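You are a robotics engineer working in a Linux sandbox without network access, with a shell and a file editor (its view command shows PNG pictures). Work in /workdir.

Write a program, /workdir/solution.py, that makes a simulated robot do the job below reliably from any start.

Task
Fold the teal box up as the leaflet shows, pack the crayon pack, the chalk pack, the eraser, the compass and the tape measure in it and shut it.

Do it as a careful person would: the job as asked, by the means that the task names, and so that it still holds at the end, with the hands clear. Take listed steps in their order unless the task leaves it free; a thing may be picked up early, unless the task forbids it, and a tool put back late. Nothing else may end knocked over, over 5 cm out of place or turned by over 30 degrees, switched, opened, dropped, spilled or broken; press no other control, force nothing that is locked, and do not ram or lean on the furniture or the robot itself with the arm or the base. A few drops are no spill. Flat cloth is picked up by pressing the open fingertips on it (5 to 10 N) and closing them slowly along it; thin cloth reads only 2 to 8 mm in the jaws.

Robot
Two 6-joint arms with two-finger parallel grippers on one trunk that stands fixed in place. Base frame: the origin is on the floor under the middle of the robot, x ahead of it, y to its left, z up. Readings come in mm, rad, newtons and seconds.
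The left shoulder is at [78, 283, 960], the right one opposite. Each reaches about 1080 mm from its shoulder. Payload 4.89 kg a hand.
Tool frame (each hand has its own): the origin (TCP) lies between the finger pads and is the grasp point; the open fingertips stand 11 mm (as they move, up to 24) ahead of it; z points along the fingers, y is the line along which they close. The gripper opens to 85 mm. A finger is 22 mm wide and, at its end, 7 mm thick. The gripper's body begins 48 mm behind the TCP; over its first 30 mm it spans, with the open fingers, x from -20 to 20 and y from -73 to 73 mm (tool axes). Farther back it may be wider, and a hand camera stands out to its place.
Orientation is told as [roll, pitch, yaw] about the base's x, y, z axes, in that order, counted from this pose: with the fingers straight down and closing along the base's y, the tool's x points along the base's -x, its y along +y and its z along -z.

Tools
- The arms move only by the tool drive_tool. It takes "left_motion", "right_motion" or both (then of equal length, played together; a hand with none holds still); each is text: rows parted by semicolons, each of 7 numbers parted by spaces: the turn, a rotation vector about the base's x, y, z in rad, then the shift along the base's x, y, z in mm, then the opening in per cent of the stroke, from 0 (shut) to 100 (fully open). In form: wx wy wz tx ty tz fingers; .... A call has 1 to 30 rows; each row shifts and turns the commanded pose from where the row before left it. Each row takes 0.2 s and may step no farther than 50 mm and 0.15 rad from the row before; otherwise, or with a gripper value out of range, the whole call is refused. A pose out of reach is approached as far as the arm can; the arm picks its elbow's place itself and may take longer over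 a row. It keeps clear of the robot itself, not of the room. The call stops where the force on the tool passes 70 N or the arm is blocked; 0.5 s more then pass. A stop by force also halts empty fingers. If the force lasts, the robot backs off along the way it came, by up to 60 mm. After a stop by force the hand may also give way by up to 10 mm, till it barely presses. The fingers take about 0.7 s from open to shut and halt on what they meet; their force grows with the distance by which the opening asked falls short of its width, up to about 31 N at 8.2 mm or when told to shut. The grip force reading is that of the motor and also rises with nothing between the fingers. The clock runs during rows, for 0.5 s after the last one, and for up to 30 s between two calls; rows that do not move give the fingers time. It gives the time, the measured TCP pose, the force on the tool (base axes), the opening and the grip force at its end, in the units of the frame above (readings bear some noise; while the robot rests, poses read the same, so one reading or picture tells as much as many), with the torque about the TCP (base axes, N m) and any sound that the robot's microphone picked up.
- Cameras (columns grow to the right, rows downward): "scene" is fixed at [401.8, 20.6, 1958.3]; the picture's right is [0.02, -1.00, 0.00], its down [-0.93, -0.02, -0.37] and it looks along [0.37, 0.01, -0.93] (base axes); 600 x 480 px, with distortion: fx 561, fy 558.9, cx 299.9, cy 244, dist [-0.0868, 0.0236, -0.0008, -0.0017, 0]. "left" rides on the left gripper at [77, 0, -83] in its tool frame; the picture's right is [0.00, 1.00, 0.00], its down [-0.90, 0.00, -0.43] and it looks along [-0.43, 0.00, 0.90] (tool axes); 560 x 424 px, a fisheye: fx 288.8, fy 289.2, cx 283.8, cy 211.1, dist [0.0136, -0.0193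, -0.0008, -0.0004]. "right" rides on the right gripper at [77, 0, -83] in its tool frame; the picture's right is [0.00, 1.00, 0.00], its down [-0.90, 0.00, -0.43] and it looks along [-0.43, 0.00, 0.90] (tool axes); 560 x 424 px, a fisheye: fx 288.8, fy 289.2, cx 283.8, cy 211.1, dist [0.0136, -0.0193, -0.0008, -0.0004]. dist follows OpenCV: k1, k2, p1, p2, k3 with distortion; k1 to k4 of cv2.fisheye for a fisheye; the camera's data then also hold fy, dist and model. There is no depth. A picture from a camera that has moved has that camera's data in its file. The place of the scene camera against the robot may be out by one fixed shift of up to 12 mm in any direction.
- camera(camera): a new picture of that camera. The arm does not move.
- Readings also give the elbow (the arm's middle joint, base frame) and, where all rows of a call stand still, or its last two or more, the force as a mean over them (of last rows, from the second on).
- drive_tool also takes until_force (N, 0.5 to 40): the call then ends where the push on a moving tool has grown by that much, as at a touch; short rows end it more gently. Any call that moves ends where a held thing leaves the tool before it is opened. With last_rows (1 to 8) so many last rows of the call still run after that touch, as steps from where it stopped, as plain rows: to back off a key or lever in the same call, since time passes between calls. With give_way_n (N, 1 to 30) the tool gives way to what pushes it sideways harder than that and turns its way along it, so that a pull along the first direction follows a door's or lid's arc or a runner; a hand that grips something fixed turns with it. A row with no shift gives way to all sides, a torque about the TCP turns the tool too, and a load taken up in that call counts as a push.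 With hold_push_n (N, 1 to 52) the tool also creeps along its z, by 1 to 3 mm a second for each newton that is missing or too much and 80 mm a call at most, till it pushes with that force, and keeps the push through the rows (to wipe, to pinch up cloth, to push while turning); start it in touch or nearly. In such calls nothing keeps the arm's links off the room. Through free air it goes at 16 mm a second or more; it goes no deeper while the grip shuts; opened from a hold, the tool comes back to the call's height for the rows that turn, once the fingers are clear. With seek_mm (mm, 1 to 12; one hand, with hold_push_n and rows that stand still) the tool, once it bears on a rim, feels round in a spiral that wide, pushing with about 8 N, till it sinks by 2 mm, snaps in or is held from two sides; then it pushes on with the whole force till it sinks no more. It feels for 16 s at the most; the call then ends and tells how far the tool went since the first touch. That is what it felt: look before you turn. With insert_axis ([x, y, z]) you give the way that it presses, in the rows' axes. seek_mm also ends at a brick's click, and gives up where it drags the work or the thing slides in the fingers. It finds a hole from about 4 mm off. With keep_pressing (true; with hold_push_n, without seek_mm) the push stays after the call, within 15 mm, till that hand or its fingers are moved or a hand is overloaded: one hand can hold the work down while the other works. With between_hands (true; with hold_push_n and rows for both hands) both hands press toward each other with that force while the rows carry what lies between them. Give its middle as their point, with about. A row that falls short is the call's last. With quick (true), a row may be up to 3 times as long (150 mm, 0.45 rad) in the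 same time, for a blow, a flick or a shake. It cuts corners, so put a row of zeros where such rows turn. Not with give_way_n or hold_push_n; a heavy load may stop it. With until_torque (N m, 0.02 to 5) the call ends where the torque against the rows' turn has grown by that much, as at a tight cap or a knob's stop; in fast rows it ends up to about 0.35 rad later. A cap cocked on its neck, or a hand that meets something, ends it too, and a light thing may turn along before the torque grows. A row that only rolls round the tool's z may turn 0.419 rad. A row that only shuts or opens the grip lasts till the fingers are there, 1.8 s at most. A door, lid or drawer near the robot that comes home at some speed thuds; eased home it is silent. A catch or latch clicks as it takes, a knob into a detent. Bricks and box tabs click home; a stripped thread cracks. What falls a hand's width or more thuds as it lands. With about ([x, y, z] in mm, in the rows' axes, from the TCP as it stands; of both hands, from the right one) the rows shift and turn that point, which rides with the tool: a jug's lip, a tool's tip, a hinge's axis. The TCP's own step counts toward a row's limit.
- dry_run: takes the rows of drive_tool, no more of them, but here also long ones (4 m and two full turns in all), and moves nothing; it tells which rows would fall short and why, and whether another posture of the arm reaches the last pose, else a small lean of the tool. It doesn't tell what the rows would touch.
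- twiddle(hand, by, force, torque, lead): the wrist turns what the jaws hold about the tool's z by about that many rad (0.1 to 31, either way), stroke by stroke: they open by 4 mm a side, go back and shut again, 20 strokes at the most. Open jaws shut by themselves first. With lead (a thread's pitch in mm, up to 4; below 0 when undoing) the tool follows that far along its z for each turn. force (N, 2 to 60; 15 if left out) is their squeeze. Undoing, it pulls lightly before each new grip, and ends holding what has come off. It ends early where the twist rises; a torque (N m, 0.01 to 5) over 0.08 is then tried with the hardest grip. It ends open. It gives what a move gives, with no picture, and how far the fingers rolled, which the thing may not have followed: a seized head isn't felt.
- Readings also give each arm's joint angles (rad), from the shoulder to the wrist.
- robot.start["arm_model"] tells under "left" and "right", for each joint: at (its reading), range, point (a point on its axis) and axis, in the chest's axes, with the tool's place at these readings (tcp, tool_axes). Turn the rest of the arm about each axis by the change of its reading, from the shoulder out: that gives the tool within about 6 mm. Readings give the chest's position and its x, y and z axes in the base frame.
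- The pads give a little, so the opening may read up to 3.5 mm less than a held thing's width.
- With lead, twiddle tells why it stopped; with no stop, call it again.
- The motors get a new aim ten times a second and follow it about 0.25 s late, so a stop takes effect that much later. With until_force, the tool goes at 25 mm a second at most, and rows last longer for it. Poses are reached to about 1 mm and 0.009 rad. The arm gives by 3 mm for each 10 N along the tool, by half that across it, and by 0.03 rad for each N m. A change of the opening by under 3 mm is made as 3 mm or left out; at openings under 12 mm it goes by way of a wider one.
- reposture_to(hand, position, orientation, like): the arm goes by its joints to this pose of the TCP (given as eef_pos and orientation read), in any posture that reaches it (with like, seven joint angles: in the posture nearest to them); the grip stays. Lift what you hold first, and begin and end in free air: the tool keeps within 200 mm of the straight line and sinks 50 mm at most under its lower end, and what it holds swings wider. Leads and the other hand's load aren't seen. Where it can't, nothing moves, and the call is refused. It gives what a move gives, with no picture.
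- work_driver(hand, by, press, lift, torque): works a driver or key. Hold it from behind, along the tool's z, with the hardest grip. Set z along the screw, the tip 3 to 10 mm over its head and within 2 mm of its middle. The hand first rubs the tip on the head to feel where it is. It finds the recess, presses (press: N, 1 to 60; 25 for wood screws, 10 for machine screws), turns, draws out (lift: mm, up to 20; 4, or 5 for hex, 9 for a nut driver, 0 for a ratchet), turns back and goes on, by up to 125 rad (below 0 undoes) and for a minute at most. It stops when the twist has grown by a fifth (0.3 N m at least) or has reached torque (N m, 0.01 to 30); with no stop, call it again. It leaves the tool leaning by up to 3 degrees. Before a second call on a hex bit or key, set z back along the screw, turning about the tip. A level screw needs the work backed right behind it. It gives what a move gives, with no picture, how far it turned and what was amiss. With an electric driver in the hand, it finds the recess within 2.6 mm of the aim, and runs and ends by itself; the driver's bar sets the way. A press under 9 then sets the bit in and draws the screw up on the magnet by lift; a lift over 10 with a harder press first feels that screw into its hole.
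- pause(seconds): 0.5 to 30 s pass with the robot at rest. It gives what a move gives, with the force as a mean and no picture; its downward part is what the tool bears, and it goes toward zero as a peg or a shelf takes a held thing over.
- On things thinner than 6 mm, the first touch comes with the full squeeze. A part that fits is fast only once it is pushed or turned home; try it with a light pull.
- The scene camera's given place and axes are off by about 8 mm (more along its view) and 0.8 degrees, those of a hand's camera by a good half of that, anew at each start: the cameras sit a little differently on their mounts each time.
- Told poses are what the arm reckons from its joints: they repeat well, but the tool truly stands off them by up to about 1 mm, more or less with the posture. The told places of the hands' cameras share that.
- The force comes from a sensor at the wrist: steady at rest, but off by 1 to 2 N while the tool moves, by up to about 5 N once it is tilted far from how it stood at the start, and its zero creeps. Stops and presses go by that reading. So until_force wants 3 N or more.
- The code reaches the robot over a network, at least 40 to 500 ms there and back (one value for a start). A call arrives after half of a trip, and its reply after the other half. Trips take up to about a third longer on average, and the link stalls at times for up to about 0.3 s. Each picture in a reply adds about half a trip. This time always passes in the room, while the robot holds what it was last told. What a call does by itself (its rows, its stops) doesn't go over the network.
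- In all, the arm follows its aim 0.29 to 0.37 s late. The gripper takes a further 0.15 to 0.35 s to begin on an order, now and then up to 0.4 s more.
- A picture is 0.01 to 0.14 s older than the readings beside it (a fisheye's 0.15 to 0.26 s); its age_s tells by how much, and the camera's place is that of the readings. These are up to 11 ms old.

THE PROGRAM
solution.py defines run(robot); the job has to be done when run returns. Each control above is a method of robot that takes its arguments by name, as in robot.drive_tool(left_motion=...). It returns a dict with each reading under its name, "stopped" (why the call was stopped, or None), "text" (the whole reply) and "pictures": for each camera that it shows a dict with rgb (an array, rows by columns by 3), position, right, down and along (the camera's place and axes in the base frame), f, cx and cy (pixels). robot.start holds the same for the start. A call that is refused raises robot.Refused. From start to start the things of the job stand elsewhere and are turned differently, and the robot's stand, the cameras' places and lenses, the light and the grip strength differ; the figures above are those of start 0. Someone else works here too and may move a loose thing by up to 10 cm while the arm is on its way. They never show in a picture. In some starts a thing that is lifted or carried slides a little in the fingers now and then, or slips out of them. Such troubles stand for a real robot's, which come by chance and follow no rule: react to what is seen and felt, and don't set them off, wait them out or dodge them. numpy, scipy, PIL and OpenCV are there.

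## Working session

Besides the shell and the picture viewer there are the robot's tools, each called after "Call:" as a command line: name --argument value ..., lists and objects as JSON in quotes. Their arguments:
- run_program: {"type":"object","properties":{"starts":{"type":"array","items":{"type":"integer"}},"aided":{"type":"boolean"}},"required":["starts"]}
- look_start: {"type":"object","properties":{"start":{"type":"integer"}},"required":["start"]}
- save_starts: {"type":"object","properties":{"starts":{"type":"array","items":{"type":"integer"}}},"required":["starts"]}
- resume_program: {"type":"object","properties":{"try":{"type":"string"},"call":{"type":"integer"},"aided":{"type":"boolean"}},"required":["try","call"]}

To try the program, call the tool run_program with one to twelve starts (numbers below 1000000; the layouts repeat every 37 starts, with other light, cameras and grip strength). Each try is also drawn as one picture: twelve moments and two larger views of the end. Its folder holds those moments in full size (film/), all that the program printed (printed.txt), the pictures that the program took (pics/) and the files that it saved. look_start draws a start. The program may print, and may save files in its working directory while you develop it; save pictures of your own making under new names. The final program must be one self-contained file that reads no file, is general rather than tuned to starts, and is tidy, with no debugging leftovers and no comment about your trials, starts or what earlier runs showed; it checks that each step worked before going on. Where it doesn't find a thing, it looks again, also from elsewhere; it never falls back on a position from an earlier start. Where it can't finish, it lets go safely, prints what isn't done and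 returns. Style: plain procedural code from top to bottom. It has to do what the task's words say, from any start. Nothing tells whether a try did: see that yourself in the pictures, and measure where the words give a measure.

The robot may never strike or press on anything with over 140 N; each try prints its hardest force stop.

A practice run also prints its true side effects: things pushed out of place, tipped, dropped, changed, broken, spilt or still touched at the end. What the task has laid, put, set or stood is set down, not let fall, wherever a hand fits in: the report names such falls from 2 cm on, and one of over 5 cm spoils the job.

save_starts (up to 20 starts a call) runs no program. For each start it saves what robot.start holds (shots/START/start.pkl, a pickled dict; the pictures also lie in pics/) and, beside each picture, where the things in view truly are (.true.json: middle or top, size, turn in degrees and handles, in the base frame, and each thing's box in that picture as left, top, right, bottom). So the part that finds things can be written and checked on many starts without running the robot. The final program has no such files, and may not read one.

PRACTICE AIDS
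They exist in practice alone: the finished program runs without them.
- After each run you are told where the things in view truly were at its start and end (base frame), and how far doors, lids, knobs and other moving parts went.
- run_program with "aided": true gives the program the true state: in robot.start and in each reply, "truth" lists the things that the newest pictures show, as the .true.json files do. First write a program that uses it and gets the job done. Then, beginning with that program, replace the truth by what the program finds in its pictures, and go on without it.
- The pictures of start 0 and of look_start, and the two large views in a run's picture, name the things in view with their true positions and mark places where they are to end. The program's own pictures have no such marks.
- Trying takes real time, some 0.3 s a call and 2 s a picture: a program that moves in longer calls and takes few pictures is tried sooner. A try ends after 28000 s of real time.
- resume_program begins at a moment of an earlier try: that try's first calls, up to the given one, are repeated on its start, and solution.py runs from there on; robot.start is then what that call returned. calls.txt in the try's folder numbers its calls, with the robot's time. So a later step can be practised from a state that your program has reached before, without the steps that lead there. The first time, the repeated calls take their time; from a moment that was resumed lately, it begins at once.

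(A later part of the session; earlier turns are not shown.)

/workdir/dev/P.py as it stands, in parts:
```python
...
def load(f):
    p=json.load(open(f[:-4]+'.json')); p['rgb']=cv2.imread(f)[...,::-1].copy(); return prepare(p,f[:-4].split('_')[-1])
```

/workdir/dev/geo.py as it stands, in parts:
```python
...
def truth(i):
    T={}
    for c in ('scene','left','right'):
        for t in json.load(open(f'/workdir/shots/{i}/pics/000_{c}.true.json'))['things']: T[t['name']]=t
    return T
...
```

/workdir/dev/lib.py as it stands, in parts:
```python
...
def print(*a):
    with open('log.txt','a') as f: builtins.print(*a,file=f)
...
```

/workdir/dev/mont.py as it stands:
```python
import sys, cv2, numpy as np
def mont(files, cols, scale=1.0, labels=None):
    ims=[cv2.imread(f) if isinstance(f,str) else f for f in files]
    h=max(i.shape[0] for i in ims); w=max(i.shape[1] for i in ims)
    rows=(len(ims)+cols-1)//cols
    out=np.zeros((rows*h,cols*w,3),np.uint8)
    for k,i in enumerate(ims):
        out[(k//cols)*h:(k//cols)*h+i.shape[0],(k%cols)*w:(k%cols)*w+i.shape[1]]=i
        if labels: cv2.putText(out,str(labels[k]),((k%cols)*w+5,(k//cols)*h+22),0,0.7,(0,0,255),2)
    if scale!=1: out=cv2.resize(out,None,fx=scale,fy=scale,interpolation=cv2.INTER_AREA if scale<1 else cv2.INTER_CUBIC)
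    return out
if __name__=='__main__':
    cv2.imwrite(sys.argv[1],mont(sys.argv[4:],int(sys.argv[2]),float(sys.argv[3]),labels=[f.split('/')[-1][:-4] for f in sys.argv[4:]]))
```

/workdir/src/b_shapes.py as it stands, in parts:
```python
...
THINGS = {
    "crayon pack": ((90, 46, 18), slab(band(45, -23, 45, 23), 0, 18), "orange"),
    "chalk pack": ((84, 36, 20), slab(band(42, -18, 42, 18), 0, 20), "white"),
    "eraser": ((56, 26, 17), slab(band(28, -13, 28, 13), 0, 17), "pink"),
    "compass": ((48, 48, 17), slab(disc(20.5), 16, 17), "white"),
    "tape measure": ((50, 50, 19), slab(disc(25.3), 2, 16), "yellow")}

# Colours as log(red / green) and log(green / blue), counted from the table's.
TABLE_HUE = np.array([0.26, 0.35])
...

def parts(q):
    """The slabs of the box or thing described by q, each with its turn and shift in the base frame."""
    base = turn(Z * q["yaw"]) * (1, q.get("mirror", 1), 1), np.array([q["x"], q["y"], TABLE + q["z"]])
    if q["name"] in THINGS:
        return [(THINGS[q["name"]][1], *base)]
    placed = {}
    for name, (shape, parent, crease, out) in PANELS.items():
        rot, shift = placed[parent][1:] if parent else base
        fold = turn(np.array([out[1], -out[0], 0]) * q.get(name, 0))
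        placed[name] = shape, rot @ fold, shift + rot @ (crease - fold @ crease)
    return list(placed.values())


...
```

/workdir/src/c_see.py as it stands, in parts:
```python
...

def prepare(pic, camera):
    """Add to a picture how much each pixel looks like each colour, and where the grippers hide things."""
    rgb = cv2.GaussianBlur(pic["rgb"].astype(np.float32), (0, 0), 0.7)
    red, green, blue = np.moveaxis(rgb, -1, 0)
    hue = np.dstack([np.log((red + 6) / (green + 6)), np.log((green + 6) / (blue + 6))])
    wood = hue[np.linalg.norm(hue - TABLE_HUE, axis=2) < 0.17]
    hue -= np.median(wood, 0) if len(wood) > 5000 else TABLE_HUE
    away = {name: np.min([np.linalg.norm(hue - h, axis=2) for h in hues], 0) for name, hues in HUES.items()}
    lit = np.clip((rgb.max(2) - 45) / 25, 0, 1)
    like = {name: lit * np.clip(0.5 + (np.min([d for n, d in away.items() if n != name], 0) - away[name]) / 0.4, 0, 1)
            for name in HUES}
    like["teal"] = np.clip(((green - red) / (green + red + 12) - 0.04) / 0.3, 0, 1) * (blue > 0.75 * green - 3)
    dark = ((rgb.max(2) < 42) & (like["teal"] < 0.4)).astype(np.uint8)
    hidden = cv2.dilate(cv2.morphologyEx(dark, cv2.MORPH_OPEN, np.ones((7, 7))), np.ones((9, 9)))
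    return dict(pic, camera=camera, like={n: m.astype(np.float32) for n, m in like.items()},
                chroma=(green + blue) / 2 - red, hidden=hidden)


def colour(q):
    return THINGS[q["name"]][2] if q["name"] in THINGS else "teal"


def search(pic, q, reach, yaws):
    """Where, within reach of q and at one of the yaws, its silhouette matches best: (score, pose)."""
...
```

```bash
cd /workdir; python3 - <<'E'
s=open('src/b_shapes.py').read()
a=s.index("# Colours as log"); b=s.index("def parts")
s=s[:a]+"WOOD = np.array([180, 140, 100], np.float32)\n\n\n"+s[b:]
open('src/b_shapes.py','w').write(s)
s=open('src/c_see.py').read()
a=s.index("def prepare"); b=s.index("def colour")
s=s[:a]+'''def ramp(value, low, high):
    return np.clip((value - low) / (high - low), 0, 1).astype(np.float32)


def prepare(pic, camera):
    """Add to a picture how much each pixel looks like each colour, and where the grippers hide things."""
    rgb = cv2.GaussianBlur(pic["rgb"].astype(np.float32), (0, 0), 0.7)
    hue = -np.diff(np.log(rgb + 6), axis=2)
    wood = rgb[(np.linalg.norm(hue + np.diff(np.log(WOOD)), axis=2) < 0.17) & (rgb[..., 0] > 70)]
    if len(wood) > 4000:
        rgb *= WOOD / np.median(wood, 0)
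    red, green, blue = np.moveaxis(rgb, -1, 0)
    teal = ramp((green - red) / (green + red + 12), 0.04, 0.34) * (blue > 0.7 * green - 3)
    like = {"teal": teal,
            "orange": ramp(red - green, 54, 78) * ramp(green - blue, 5, 20),
            "pink": ramp(red - green, 15, 35) * ramp(green - blue, 20, 0),
            "yellow": ramp((green - blue) / (green + blue + 30), 0.26, 0.42) * ramp(green / (red + 1), 0.68, 0.78),
            "white": ramp((np.ptp(rgb, axis=2)) / (rgb.max(2) + 1), 0.36, 0.16) * ramp(green, 55, 85)}
    dark = ((rgb.max(2) < 42) & (teal < 0.4)).astype(np.uint8)
    hidden = cv2.dilate(cv2.morphologyEx(dark, cv2.MORPH_OPEN, np.ones((7, 7))), np.ones((9, 9)))
    return dict(pic, camera=camera, like=like, chroma=(green + blue) / 2 - red, hidden=hidden)


'''+s[b:]
open('src/c_see.py','w').write(s)
E
python3 /tmp/t3.py
cat > /tmp/t4.py <<'E'
exec(open('/workdir/dev/P.py').read())
from geo import truth
for i in range(37):
    st=pickle.load(open(f'/workdir/shots/{i}/start.pkl','rb')); pic=prepare(st['pictures']['scene'],'scene'); T=truth(i)
    vis={t['name'] for t in json.load(open(f'/workdir/shots/{i}/pics/000_scene.true.json'))['things']}
    o=f'{i}'
    for n in THINGS:
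        yaws=[0] if THINGS[n][0][0]==THINGS[n][0][1] else range(0,180,15)
        best=max((search(pic,dict(name=n,x=790,y=y,z=0,yaw=0),230,yaws) for y in (-450,0,450)),key=lambda r:r[0])
        e=np.hypot(best[1]['x']-T[n]['centre'][0],best[1]['y']-T[n]['centre'][1])
        o+=f" {n[:3]}{'' if n in vis else '?'} {best[0]:.2f}"+(f"!{e:.0f}" if e>35 else '')
    print(o,end=' | ' if i%2==0 else '\n')
E
python3 /tmp/t4.py
```

```text
0 crayon 0.86 [2. 0.] [ 0.9 -0.3  0. ] (32, 32) | 0 crayon 0.81 [0. 0.] [ 1.  -0.1 -0.3] (31, 32)
0 chalk  0.91 [2. 0.] [0.6 0.1 0.5] (28, 28) | 0 chalk  0.86 [0. 0.] [0.7 0.2 0.1] (28, 28)
0 eraser 0.89 [2. 0.] [0.3 0.7 0.2] (20, 20) | 0 eraser 0.85 [0. 0.] [-0.4  1.4 -0.5] (20, 20)
0 compas 0.89 [-2.  0.] [-0.8  1.  -0. ] (18, 18) | 0 compas 0.9 [-2.  2.] [-2.5  0.1 -0. ] (18, 18)
0 tape m 0.53 [2. 0.] [1.6 0.8 0. ] (30, 32) | 0 tape m 0.47 [2. 2.] [1.8 1.  0. ] (31, 32)
10 crayon 0.84 [2. 0.] [-0.3  0.6 -0.1] (32, 32) | 10 crayon 0.83 [2. 0.] [ 0.   0.6 -0.2] (32, 32)
10 chalk  0.9 [0. 0.] [ 0.   0.8 -0. ] (28, 28) | 10 chalk  0.85 [2. 2.] [ 0.3  1.1 -0.1] (28, 28)
10 eraser 0.89 [2. 0.] [0.5 1.4 0.5] (20, 20) | 10 eraser 0.89 [0. 2.] [ 1.   1.2 -0.4] (20, 20)
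10 compas 0.92 [0. 2.] [0.9 1.3 0. ] (18, 18) | 10 compas 0.93 [0. 0.] [0.4 0.3 0. ] (16, 18)
10 tape m 0.57 [ 2. -2.] [-0.  -0.7 -0. ] (30, 32) | 10 tape m 0.55 [0. 0.] [-1.2 -0.5 -0. ] (32, 32)
17 crayon 0.83 [ 2. -2.] [ 2.5 -0.5 -0.4] (31, 32) | 17 crayon 0.78 [2. 0.] [ 2.5  0.3 -0.3] (28, 32)
17 chalk  0.91 [2. 0.] [ 1.9 -0.4 -1. ] (24, 28) | 17 chalk  0.9 [ 2. -2.] [ 1.2 -1.5 -1.7] (20, 28)
17 eraser 0.9 [ 0. -2.] [-0.1 -1.4  0.5] (20, 20) | 17 eraser 0.85 [ 0. -2.] [-1.4 -1.7  0.6] (15, 20)
17 compas 0.93 [0. 0.] [ 1.  -0.6 -0. ] (18, 18) | 17 compas 0.92 [0. 2.] [ 0.7  0.3 -0. ] (18, 18)
17 tape m 0.63 [ 4. -2.] [ 2.5 -2.4  0. ] (30, 32) | 17 tape m 0.6 [ 4. -4.] [ 2.6 -2.6  0. ] (32, 33)
30 crayon 0.87 [ 2. -2.] [ 1.4 -1.2  1. ] (32, 32) | 30 crayon 0.61 [ 0. -4.] [ 0.4 -3.3  0.4] (28, 32)
30 chalk  0.89 [ 2. -2.] [ 0.4 -2.   0.8] (27, 28) | 30 chalk  0.84 [0. 0.] [ 0.6 -1.6  0.6] (28, 28)
30 eraser 0.88 [ 0. -2.] [ 0.4 -1.6 -0.4] (20, 20) | 30 eraser 0.8 [ 2. -2.] [ 0.6 -2.7  0.7] (16, 20)
30 compas 0.9 [ 0. -2.] [ 0.6 -1.2  0. ] (18, 18) | 30 compas 0.94 [ 0. -2.] [-0.2 -3.1  0. ] (12, 18)
30 tape m 0.54 [ 2. -4.] [ 0.3 -3.9  0. ] (22, 32) | 30 tape m 0.55 [ 0. -6.] [-0.4 -5.6  0. ] (25, 33)
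0 cra 0.50 cha 0.81 era 0.81 com 0.86 tap 0.45 | 1 cra 0.80 cha 0.84 era 0.82 com 0.87 tap 0.60
2 cra 0.76!43 cha 0.80!46 era 0.81 com 0.89 tap 0.50 | 3 cra 0.82 cha 0.83 era 0.84 com 0.89 tap 0.37
4 cra 0.80 cha 0.61 era 0.50 com 0.85 tap 0.31 | 5 cra 0.90 cha 0.90 era 0.79 com 0.85 tap 0.50
6 cra 0.83 cha 0.87 era 0.88 com 0.90 tap 0.26 | 7 cra 0.90 cha 0.90 era 0.82 com 0.88 tap 0.56
8 cra 0.82 cha 0.56!383 era 0.84 com 0.89 tap 0.61 | 9 cra 0.81 cha 0.87 era 0.02!152 com 0.52 tap 0.00!131
10 cra 0.84 cha 0.81 era 0.86 com 0.86 tap 0.51 | 11 cra 0.89 cha 0.87 era 0.76 com 0.68 tap 0.43
12 cra 0.90 cha 0.88 era 0.72 com 0.87 tap 0.40 | 13 cra 0.85 cha 0.86 era 0.85 com 0.89 tap 0.56
14 cra 0.79 cha 0.83 era 0.66 com 0.65 tap 0.00!480 | 15 cra 0.83!39 cha 0.82!46 era 0.84 com 0.61 tap 0.09
16 cra 0.80 cha 0.85 era 0.65 com 0.84 tap 0.40 | 17 cra 0.66!37 cha 0.88 era 0.88 com 0.90 tap 0.56
18 cra 0.64 cha 0.77 era 0.87 com 0.88 tap 0.33 | 19 cra 0.81 cha 0.76 era 0.79 com 0.82 tap 0.67
20 cra 0.87 cha 0.88 era 0.78 com 0.87 tap 0.36 | 21 cra 0.81 cha 0.83 era 0.76 com 0.87 tap 0.59
22 cra 0.87 cha 0.87 era 0.82 com 0.89 tap 0.45 | 23 cra 0.41 cha 0.57!78 era 0.86 com 0.87 tap 0.29
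24 cra 0.83 cha 0.87 era 0.86 com 0.86 tap 0.23 | 25 cra 0.82 cha 0.87 era 0.85 com 0.87 tap 0.58
26 cra 0.84 cha 0.68 era 0.79 com 0.89 tap 0.43 | 27 cra 0.20!55 cha 0.88 era 0.86 com 0.91 tap 0.27
28 cra 0.82 cha 0.57!379 era 0.85 com 0.89 tap 0.53 | 29 cra 0.76 cha 0.87 era 0.86 com 0.88 tap 0.24
30 cra 0.85 cha 0.86 era 0.86 com 0.89 tap 0.63 | 31 cra 0.83 cha 0.78 era 0.86 com 0.89 tap 0.32
32 cra 0.55 cha 0.83 era 0.84 com 0.80 tap 0.35 | 33 cra 0.86 cha 0.58!61 era 0.83 com 0.88 tap 0.56
34 cra 0.69 cha 0.85 era 0.76 com 0.86 tap 0.25 | 35 cra 0.88 cha 0.87 era 0.87 com 0.87 tap 0.23
36 cra 0.07 cha 0.57!373 era 0.85 com 0.86 tap 0.45 | 
```

```bash
cd /workdir; f(){ cat runs/$1_start3/log.txt | sed -E "s/$2//g; s/ t0//; s/, 741.0\]/]/; s/ e\[[^]]*\]| o0.0//g; s/backear/be/g; s/frontear/fe/g; s/ +/ /g; s/box \[([0-9]+).0, ([0-9-]+).0\]/@\1,\2/" | grep -v "^box" | grep -v "^ *$"| cut -c1-170; }; f 021 XXX | head -14; echo; f 025 XXX | grep -v " ear "| head -26; echo;  f 042 '([LR](side|frontear|backear)|frontwall|innerwall|walltop)=[0-9-]+ ' | grep -v "^ L"
```

```text
[14] hold l: p[-9.5 27.5 24.5] F[-12.4 4.6 43.3] @759,-56 0.0
[17] at r: p[159.7 -25.1 27.7] F[21.7 4.3 -0.8] Rside=3 @759,-56 0.0
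[21] crack r: p[139.8 -24.7 55.7] F[ 0.9 0.8 -1.2] Rside=6 @759,-56 0.0
[22] released r: p[167.6 -24.6 25.4] F[ 1. 0.7 -1. ] Rside=6 @759,-56 0.0
[27] bent r: p[ 79. -25.2 50.6] F[ 9. 0.7 13.4] Rbe=-17 Rfe=-17 Rside=144 @759,-56 0.0
 dwelt Rbe=-48 Rfe=-48 Rside=152 [ 4.3 -0.1 6.7]
[41] free r: p[134.8 -25.1 100.2] F[ 1.2 0.3 -1.1] Rbe=-24 Rfe=-24 Rside=90 @759,-56 0.0
[44] near r: p[-159.3 -24.5 18.1] F[-9.5 -1.1 0.7] Rbe=-24 Rside=90 @760,-56 0.0
[48] bent r: p[-76.1 -24.7 48. ] F[-13.1 -1.5 17.1] Lbe=-24 Lfe=-24 Lside=146 Rbe=-24 Rside=90 @761,-56 0.0
 dwelt Lbe=-57 Lfe=-57 Lside=154 Rbe=-24 Rside=90 [-2.3 0.3 5.8]
[62] free r: p[-133.7 -25.2 99.4] F[ 0.9 0.2 -1.2] Lbe=-30 Lfe=-30 Lside=92 Rbe=-24 Rside=90 @761,-56 0.0
[69] ear r: p[-62.4 -54.9 49.1] F[ 0.9 -0.9 -0.4] Lbe=-30 Lfe=139 Lside=90 Rbe=-24 Rside=90 @761,-56 0.0
 dwelt Lbe=-30 Lfe=138 Lside=89 Rbe=-24 Rside=90
[74] free r: p[ -69.6 -109.5 99.1] F[ 0.3 -0.5 -0.5] Lbe=-30 Lfe=76 Lside=86 Rbe=-24 Rside=90 @761,-56 0.0

 dwelt Lbe=-30 Lfe=154 Lside=86 Rbe=-24 Rside=90
[76] free r: p[ -70.5 -110.2 99.8] F[ 0.3 -0.4 -0.5] Lbe=-30 Lfe=89 Lside=85 Rbe=-24 Rside=90 @761,-56 0.0
 dwelt Lbe=-30 Lfe=89 Lside=85 Rfe=152 Rside=83
[89] free r: p[ 71. -109.9 100.4] F[ 0.7 0.1 -0.6] Lbe=-30 Lfe=89 Lside=85 Rfe=88 Rside=83 @762,-56 0.0
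[96] hold r: p[ 0.2 -27.2 24.3] F[-7.1 -0.8 25.4] Lbe=-30 Lfe=88 Lside=85 Rfe=88 Rside=83 @762,-56 0.0
 dwelt Lbe=148 Lfe=88 Lside=88 Rfe=88 Rside=83
[110] free l: p[-71.2 106.3 100.4] F[-0.2 0.4 -0.6] Lbe=84 Lfe=88 Lside=86 Rfe=88 Rside=83 @762,-56 0.0
 dwelt Lbe=84 Lfe=88 Lside=86 Rbe=145 Rfe=88 Rside=86
[123] free l: p[ 70.9 106. 100.5] F[-0.5 0.2 -0.1] Lbe=84 Lfe=88 Lside=86 Rbe=82 Rfe=88 Rside=84 @763,-56 0.0
[130] hold l: p[ 1. 59. 24.] F[-8.2 2.9 30.6] Lbe=84 Lside=86 Rbe=82 Rside=84 @763,-56 0.0
[134] nudge r: p[114. -14.3 61. ] F[ 1.9 0.3 -1.2] Lbe=84 Lfe=88 Lside=86 Rbe=82 Rfe=88 Rside=91 @763,-56 0.0
[136] nudged r: p[113.5 -14.4 110. ] F[ 0.9 0.4 -1.3] Lbe=84 Lfe=88 Lside=86 Rbe=82 Rfe=88 Rside=91 @763,-56 0.0
[139] nudge r: p[-114.1 -14.6 61.1] F[ 0.3 0.4 -0.8] Lbe=84 Lfe=88 Lside=89 Rbe=82 Rfe=88 Rside=91 @763,-56 0.0
[141] nudged r: p[-113.9 -14.7 110.2] F[ 1.1 0.6 -1.3] Lbe=84 Lfe=88 Lside=89 Rbe=82 Rfe=88 Rside=91 @763,-56 0.0
[148] at r: p[ 1. -188. 24.6] F[ 0.2 -19.3 2.3] Lbe=84 Lside=89 Rbe=82 Rfe=88 Rside=91 @764,-54 0.0
[150] crack r: p[ 1.3 -167.4 57.3] F[ 1. -8.3 4.5] innerwall=44 Lbe=84 Lside=89 Rbe=82 Rfe=88 Rside=91 walltop=13 @764,-53 0.0
[152] released r: p[ 0.9 -193.1 25. ] F[ 0.3 -0.2 0.3] innerwall=18 Lbe=84 Lside=89 Rbe=82 Rside=91 walltop=1 @764,-53 0.0
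[155] up r: p[ 1.2 -91.4 107.3] F[ 0.4 -2.8 3.6] frontwall=66 innerwall=41 Lbe=84 Lfe=88 Rbe=82 Rfe=88 Rside=90 walltop=13 @764,-53 0.0
[158] turned r: p[ 1.2 -93.1 100.5] F[-0.2 -1.3 0.2] frontwall=77 innerwall=28 Lbe=84 Lfe=89 Rbe=82 Rfe=89 Rside=90 walltop=7 @764,-54 0.0
[159] low r: p[ 0.9 -106.4 90.5] F[ 0.2 -1.1 0.2] frontwall=71 innerwall=26 Lbe=84 Lfe=89 Rbe=82 Rfe=89 Rside=90 walltop=5 @764,-54 0.0
[160] top0 r: p[ 1.1 -87.7 92.6] F[ 0.6 -1.4 -1.1] frontwall=85 innerwall=25 Lbe=84 Lfe=89 Rbe=82 Rfe=89 Rside=90 walltop=5 @764,-54 0.0
[161] top10 r: p[ 0.7 -80. 91.2] F[ 0.8 -2. 3.4] frontwall=90 innerwall=26 Lbe=84 Lfe=90 Rbe=82 Rfe=90 Rside=90 walltop=7 @764,-54 0.0
[162] top20 r: p[ 0.7 -75.6 87.8] F[-2. -4.7 4.4] frontwall=91 innerwall=36 Lbe=84 Lfe=90 Rbe=82 Rfe=90 Rside=90 walltop=14 @764,-54 0.0
[164] top35 r: p[ 0.8 -71.4 84. ] F[-1.3 -5.4 8.5] frontwall=91 innerwall=41 Lbe=84 Lfe=94 Rbe=82 Rfe=93 Rside=90 walltop=26 @765,-54 0.0
[165] top50 r: p[ 0.8 -68.8 80.7] F[-3.6 -3.1 10.9] frontwall=91 innerwall=40 Lbe=84 Lfe=94 Rbe=82 Rfe=94 Rside=90 walltop=39 @765,-54 0.0
[166] top65 r: p[ 0.9 -67.8 78. ] F[-2.5 -0.4 11.8] frontwall=91 innerwall=38 Lbe=84 Lfe=94 Rbe=82 Rfe=94 Rside=90 walltop=51 @765,-54 0.0

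[ -0. 25.6 100.9]
[358] straddle p[-0.3 62.1 76.4] F[1.5 1.5 3.7] o85.2 backwall=90 Llidwing=96 lid=44 lidflap=42 @765,-71 1.0 
[359] b52 p[-0.1 57.9 76.3] F[1.6 2.7 2.1] o85.2 backwall=90 Llidwing=96 lid=48 lidflap=42 box [765.0, -71.0, 743.0] 1.0 t1 
[360] Roff r: p[ -1.4 -140.5 102.9] F[ 1.1 0.9 -1.2] backwall=90 Llidwing=96 lid=46 lidflap=42 @765,-75 1.0
[362] near p[ 0. -76.2 183.6] F[ 1.2 0.6 -1.5] backwall=90 Llidwing=96 lid=44 lidflap=42 Rlidwing=94 @765,-78 1.0 
[364] b55 172 p[ -0.2 -89.8 155.9] F[ 1.5 0.7 -0.4] backwall=90 Llidwing=96 lid=50 lidflap=52 Rlidwing=94 @765,-79 1.0 
[365] b56 162 p[ 0.2 -88.5 138.3] F[ 1.9 0.7 -0.1] backwall=90 Llidwing=96 lid=56 lidflap=54 Rlidwing=94 @765,-69 1.0 
[366] b57 150 p[ 0.2 -82.3 126.4] F[ 0.5 -2.4 1.3] backwall=90 Llidwing=96 lid=58 lidflap=72 @765,-67 1.0 
[367] b58 142 p[ 0.4 -77.7 118.7] F[ 2.2 -3.1 1.8] backwall=89 Llidwing=96 lid=60 lidflap=85 @765,-67 1.0 
[368] b59 135 p[ 0. -72. 113.1] F[ 1.9 -3.7 1.4] backwall=88 Llidwing=96 lid=62 lidflap=99 @765,-67 1.0 
[370] b67 135 p[ 0.3 -76.5 95.6] F[ 1.4 -2.6 0.7] backwall=88 Llidwing=96 lid=69 lidflap=101 @765,-68 1.0 
[371] b75 135 p[ 0.7 -80.2 77.3] F[ 1.6 -3.8 0.7] backwall=86 Llidwing=96 lid=78 lidflap=99 box [765.0, -68.0, 742.0] 1.0 
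[372] b81 135 p[ 0.6 -80.8 73.4] F[ 2.4 -5. -3.7] backwall=86 Llidwing=96 lid=81 lidflap=100 @766,-69 1.0 
[374] Roff r: p[ 0.3 -106. 138.7] F[ 1.8 0.5 -0.8] backwall=86 Llidwing=95 lid=82 lidflap=92 @765,-71 1.0
[375] over p[ 0.9 -63.1 106.4] F[ 1.2 0.4 -0.8] backwall=86 Llidwing=95 lid=82 lidflap=92 @765,-72 1.0 
[378] press p[ 0.9 -64.4 67.9] F[1. 1. 2.5] backwall=88 Llidwing=95 lid=95 lidflap=84 @765,-72 1.0 stopped in row 2 (right hand): the force on the tool changed by as much
[380] Loff p[ -0.7 100. 142.6] F[0.3 0.6 0.2] o84.9 backwall=88 Llidwing=95 lid=95 lidflap=84 @765,-72 1.0 
[381] R+12 p[ 0.5 -64.4 77.9] F[ 1.2 0.5 -0.8] backwall=88 Llidwing=95 lid=95 lidflap=84 @765,-72 1.0 
[382] Roff p[ 0.5 -124.9 178.4] F[ 1.3 0.5 -1.1] backwall=88 Llidwing=95 lid=95 lidflap=84 @765,-72 1.0 
backwall=88 Llidwing=95 lid=95 lidflap=84 walltop=90
backwall=88 Llidwing=95 lid=95 lidflap=84 walltop=90
```

```bash
cd /workdir; cat > /tmp/t5.py <<'E'
import sys; sys.path.insert(0,'/workdir/dev')
from geo import truth
import numpy as np, cv2
N=['crayon pack','chalk pack','eraser','compass','tape measure']
def poly(h): h=np.array(h,float); return np.vstack([h,h[::-1]*(-1,1)])
plain=poly([(96,-181),(103,-134),(150,-134),(150,127),(138,175),(138,250),(97,266),(81,306)])
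lanes=poly([(16,-210),(16,-181),(96,-181),(103,-134),(150,-134),(150,-45),(180,-45),(180,45),(150,45),(150,127),(138,175),(170,190),(170,235),(138,250),(97,266),(81,306),(16,306),(16,338)])
def rect(t):
    a=np.radians(t['yaw']); R=np.array([[np.cos(a),-np.sin(a)],[np.sin(a),np.cos(a)]])
    if t['size'][1]>47: return np.array([(np.cos(k),np.sin(k)) for k in np.arange(0,6.28,.4)])*25+t['centre'][:2]
    return np.array([(i,j) for i in (-.5,-.25,0,.25,.5) for j in (-.5,0,.5)])*t['size'][:2]@R.T+t['centre'][:2]
def clear(out,c,a,pts):
    R=np.array([[np.cos(a),-np.sin(a)],[np.sin(a),np.cos(a)]]); P=(out@R.T+c).astype(np.float32)
    return min(-cv2.pointPolygonTest(P,(float(p[0]),float(p[1])),True) for p in pts)
for i in range(37):
    T=truth(i); b=T['teal box']; c0=np.array(b['centre'][:2]); a0=np.radians(b['yaw']); m=1 if abs(a0)<1.6 else -1
    pts=np.vstack([rect(T[n]) for n in N if n in T]); a1=0 if m>0 else np.pi; x=min(c0[0],770)
    ys=np.arange(-170,190,10); res=[]; sw=[]
    for y in ys:
        c1=np.array([x,y]); res.append(clear(lanes,c1,a1,pts)); sw.append(min(clear(plain,c0+(c1-c0)*t,a0+(a1-a0)*t,pts) for t in np.linspace(0,1,8)))
    res=np.array(res); sw=np.array(sw); c=clear(plain,c0,a0,pts); ok=(res>8)&(sw>min(4,c-1))
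    print(i,int(c0[1]),'c0',int(c),'best',int(res.max()),(int(ys[ok].min()),int(ys[ok].max())) if ok.any() else 'NONE',end=' | ' if i%3<2 else '\n')
E
python3 /tmp/t5.py
```

```text
0 27 c0 32 best 29 (-30, 20) | 1 161 c0 49 best 43 (110, 180) | 2 -122 c0 8 best 8 (-90, -90)
3 -67 c0 48 best 30 (-100, -40) | 4 26 c0 43 best 63 (-50, 50) | 5 -59 c0 26 best 26 (-70, -10)
6 -40 c0 27 best 71 (-60, 80) | 7 40 c0 34 best 14 (50, 60) | 8 39 c0 22 best 21 (20, 40)
9 50 c0 31 best 30 (0, 50) | 10 74 c0 50 best 32 (50, 100) | 11 -20 c0 34 best 28 (-60, -10)
12 -63 c0 30 best 16 (-90, -80) | 13 -86 c0 21 best 34 (-120, -70) | 14 144 c0 39 best 39 (100, 170)
15 -36 c0 21 best 20 (-70, -30) | 16 -35 c0 46 best 53 (-160, -20) | 17 -159 c0 9 best 32 (-140, -100)
18 -98 c0 25 best 27 (-100, -60) | 19 -95 c0 36 best 33 (-140, -100) | 20 2 c0 10 best 19 (-40, -20)
21 -56 c0 40 best 60 (-80, 60) | 22 11 c0 49 best 27 (0, 50) | 23 6 c0 41 best 31 (-20, 20)
24 -58 c0 27 best 13 (-50, -50) | 25 -75 c0 21 best 22 (-140, -90) | 26 -25 c0 32 best 39 (-70, 0)
27 -26 c0 40 best 31 (-40, 20) | 28 -39 c0 49 best 39 (-60, 10) | 29 -138 c0 24 best 46 (-150, -20)
30 27 c0 20 best 27 (0, 40) | 31 133 c0 39 best 16 (110, 140) | 32 -13 c0 31 best 34 (-70, -20)
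33 15 c0 58 best 45 (-50, 40) | 34 53 c0 31 best 43 (0, 70) | 35 -48 c0 27 best 10 (-50, -50)
36 -34 c0 16 best 22 (-40, -20) | 
```

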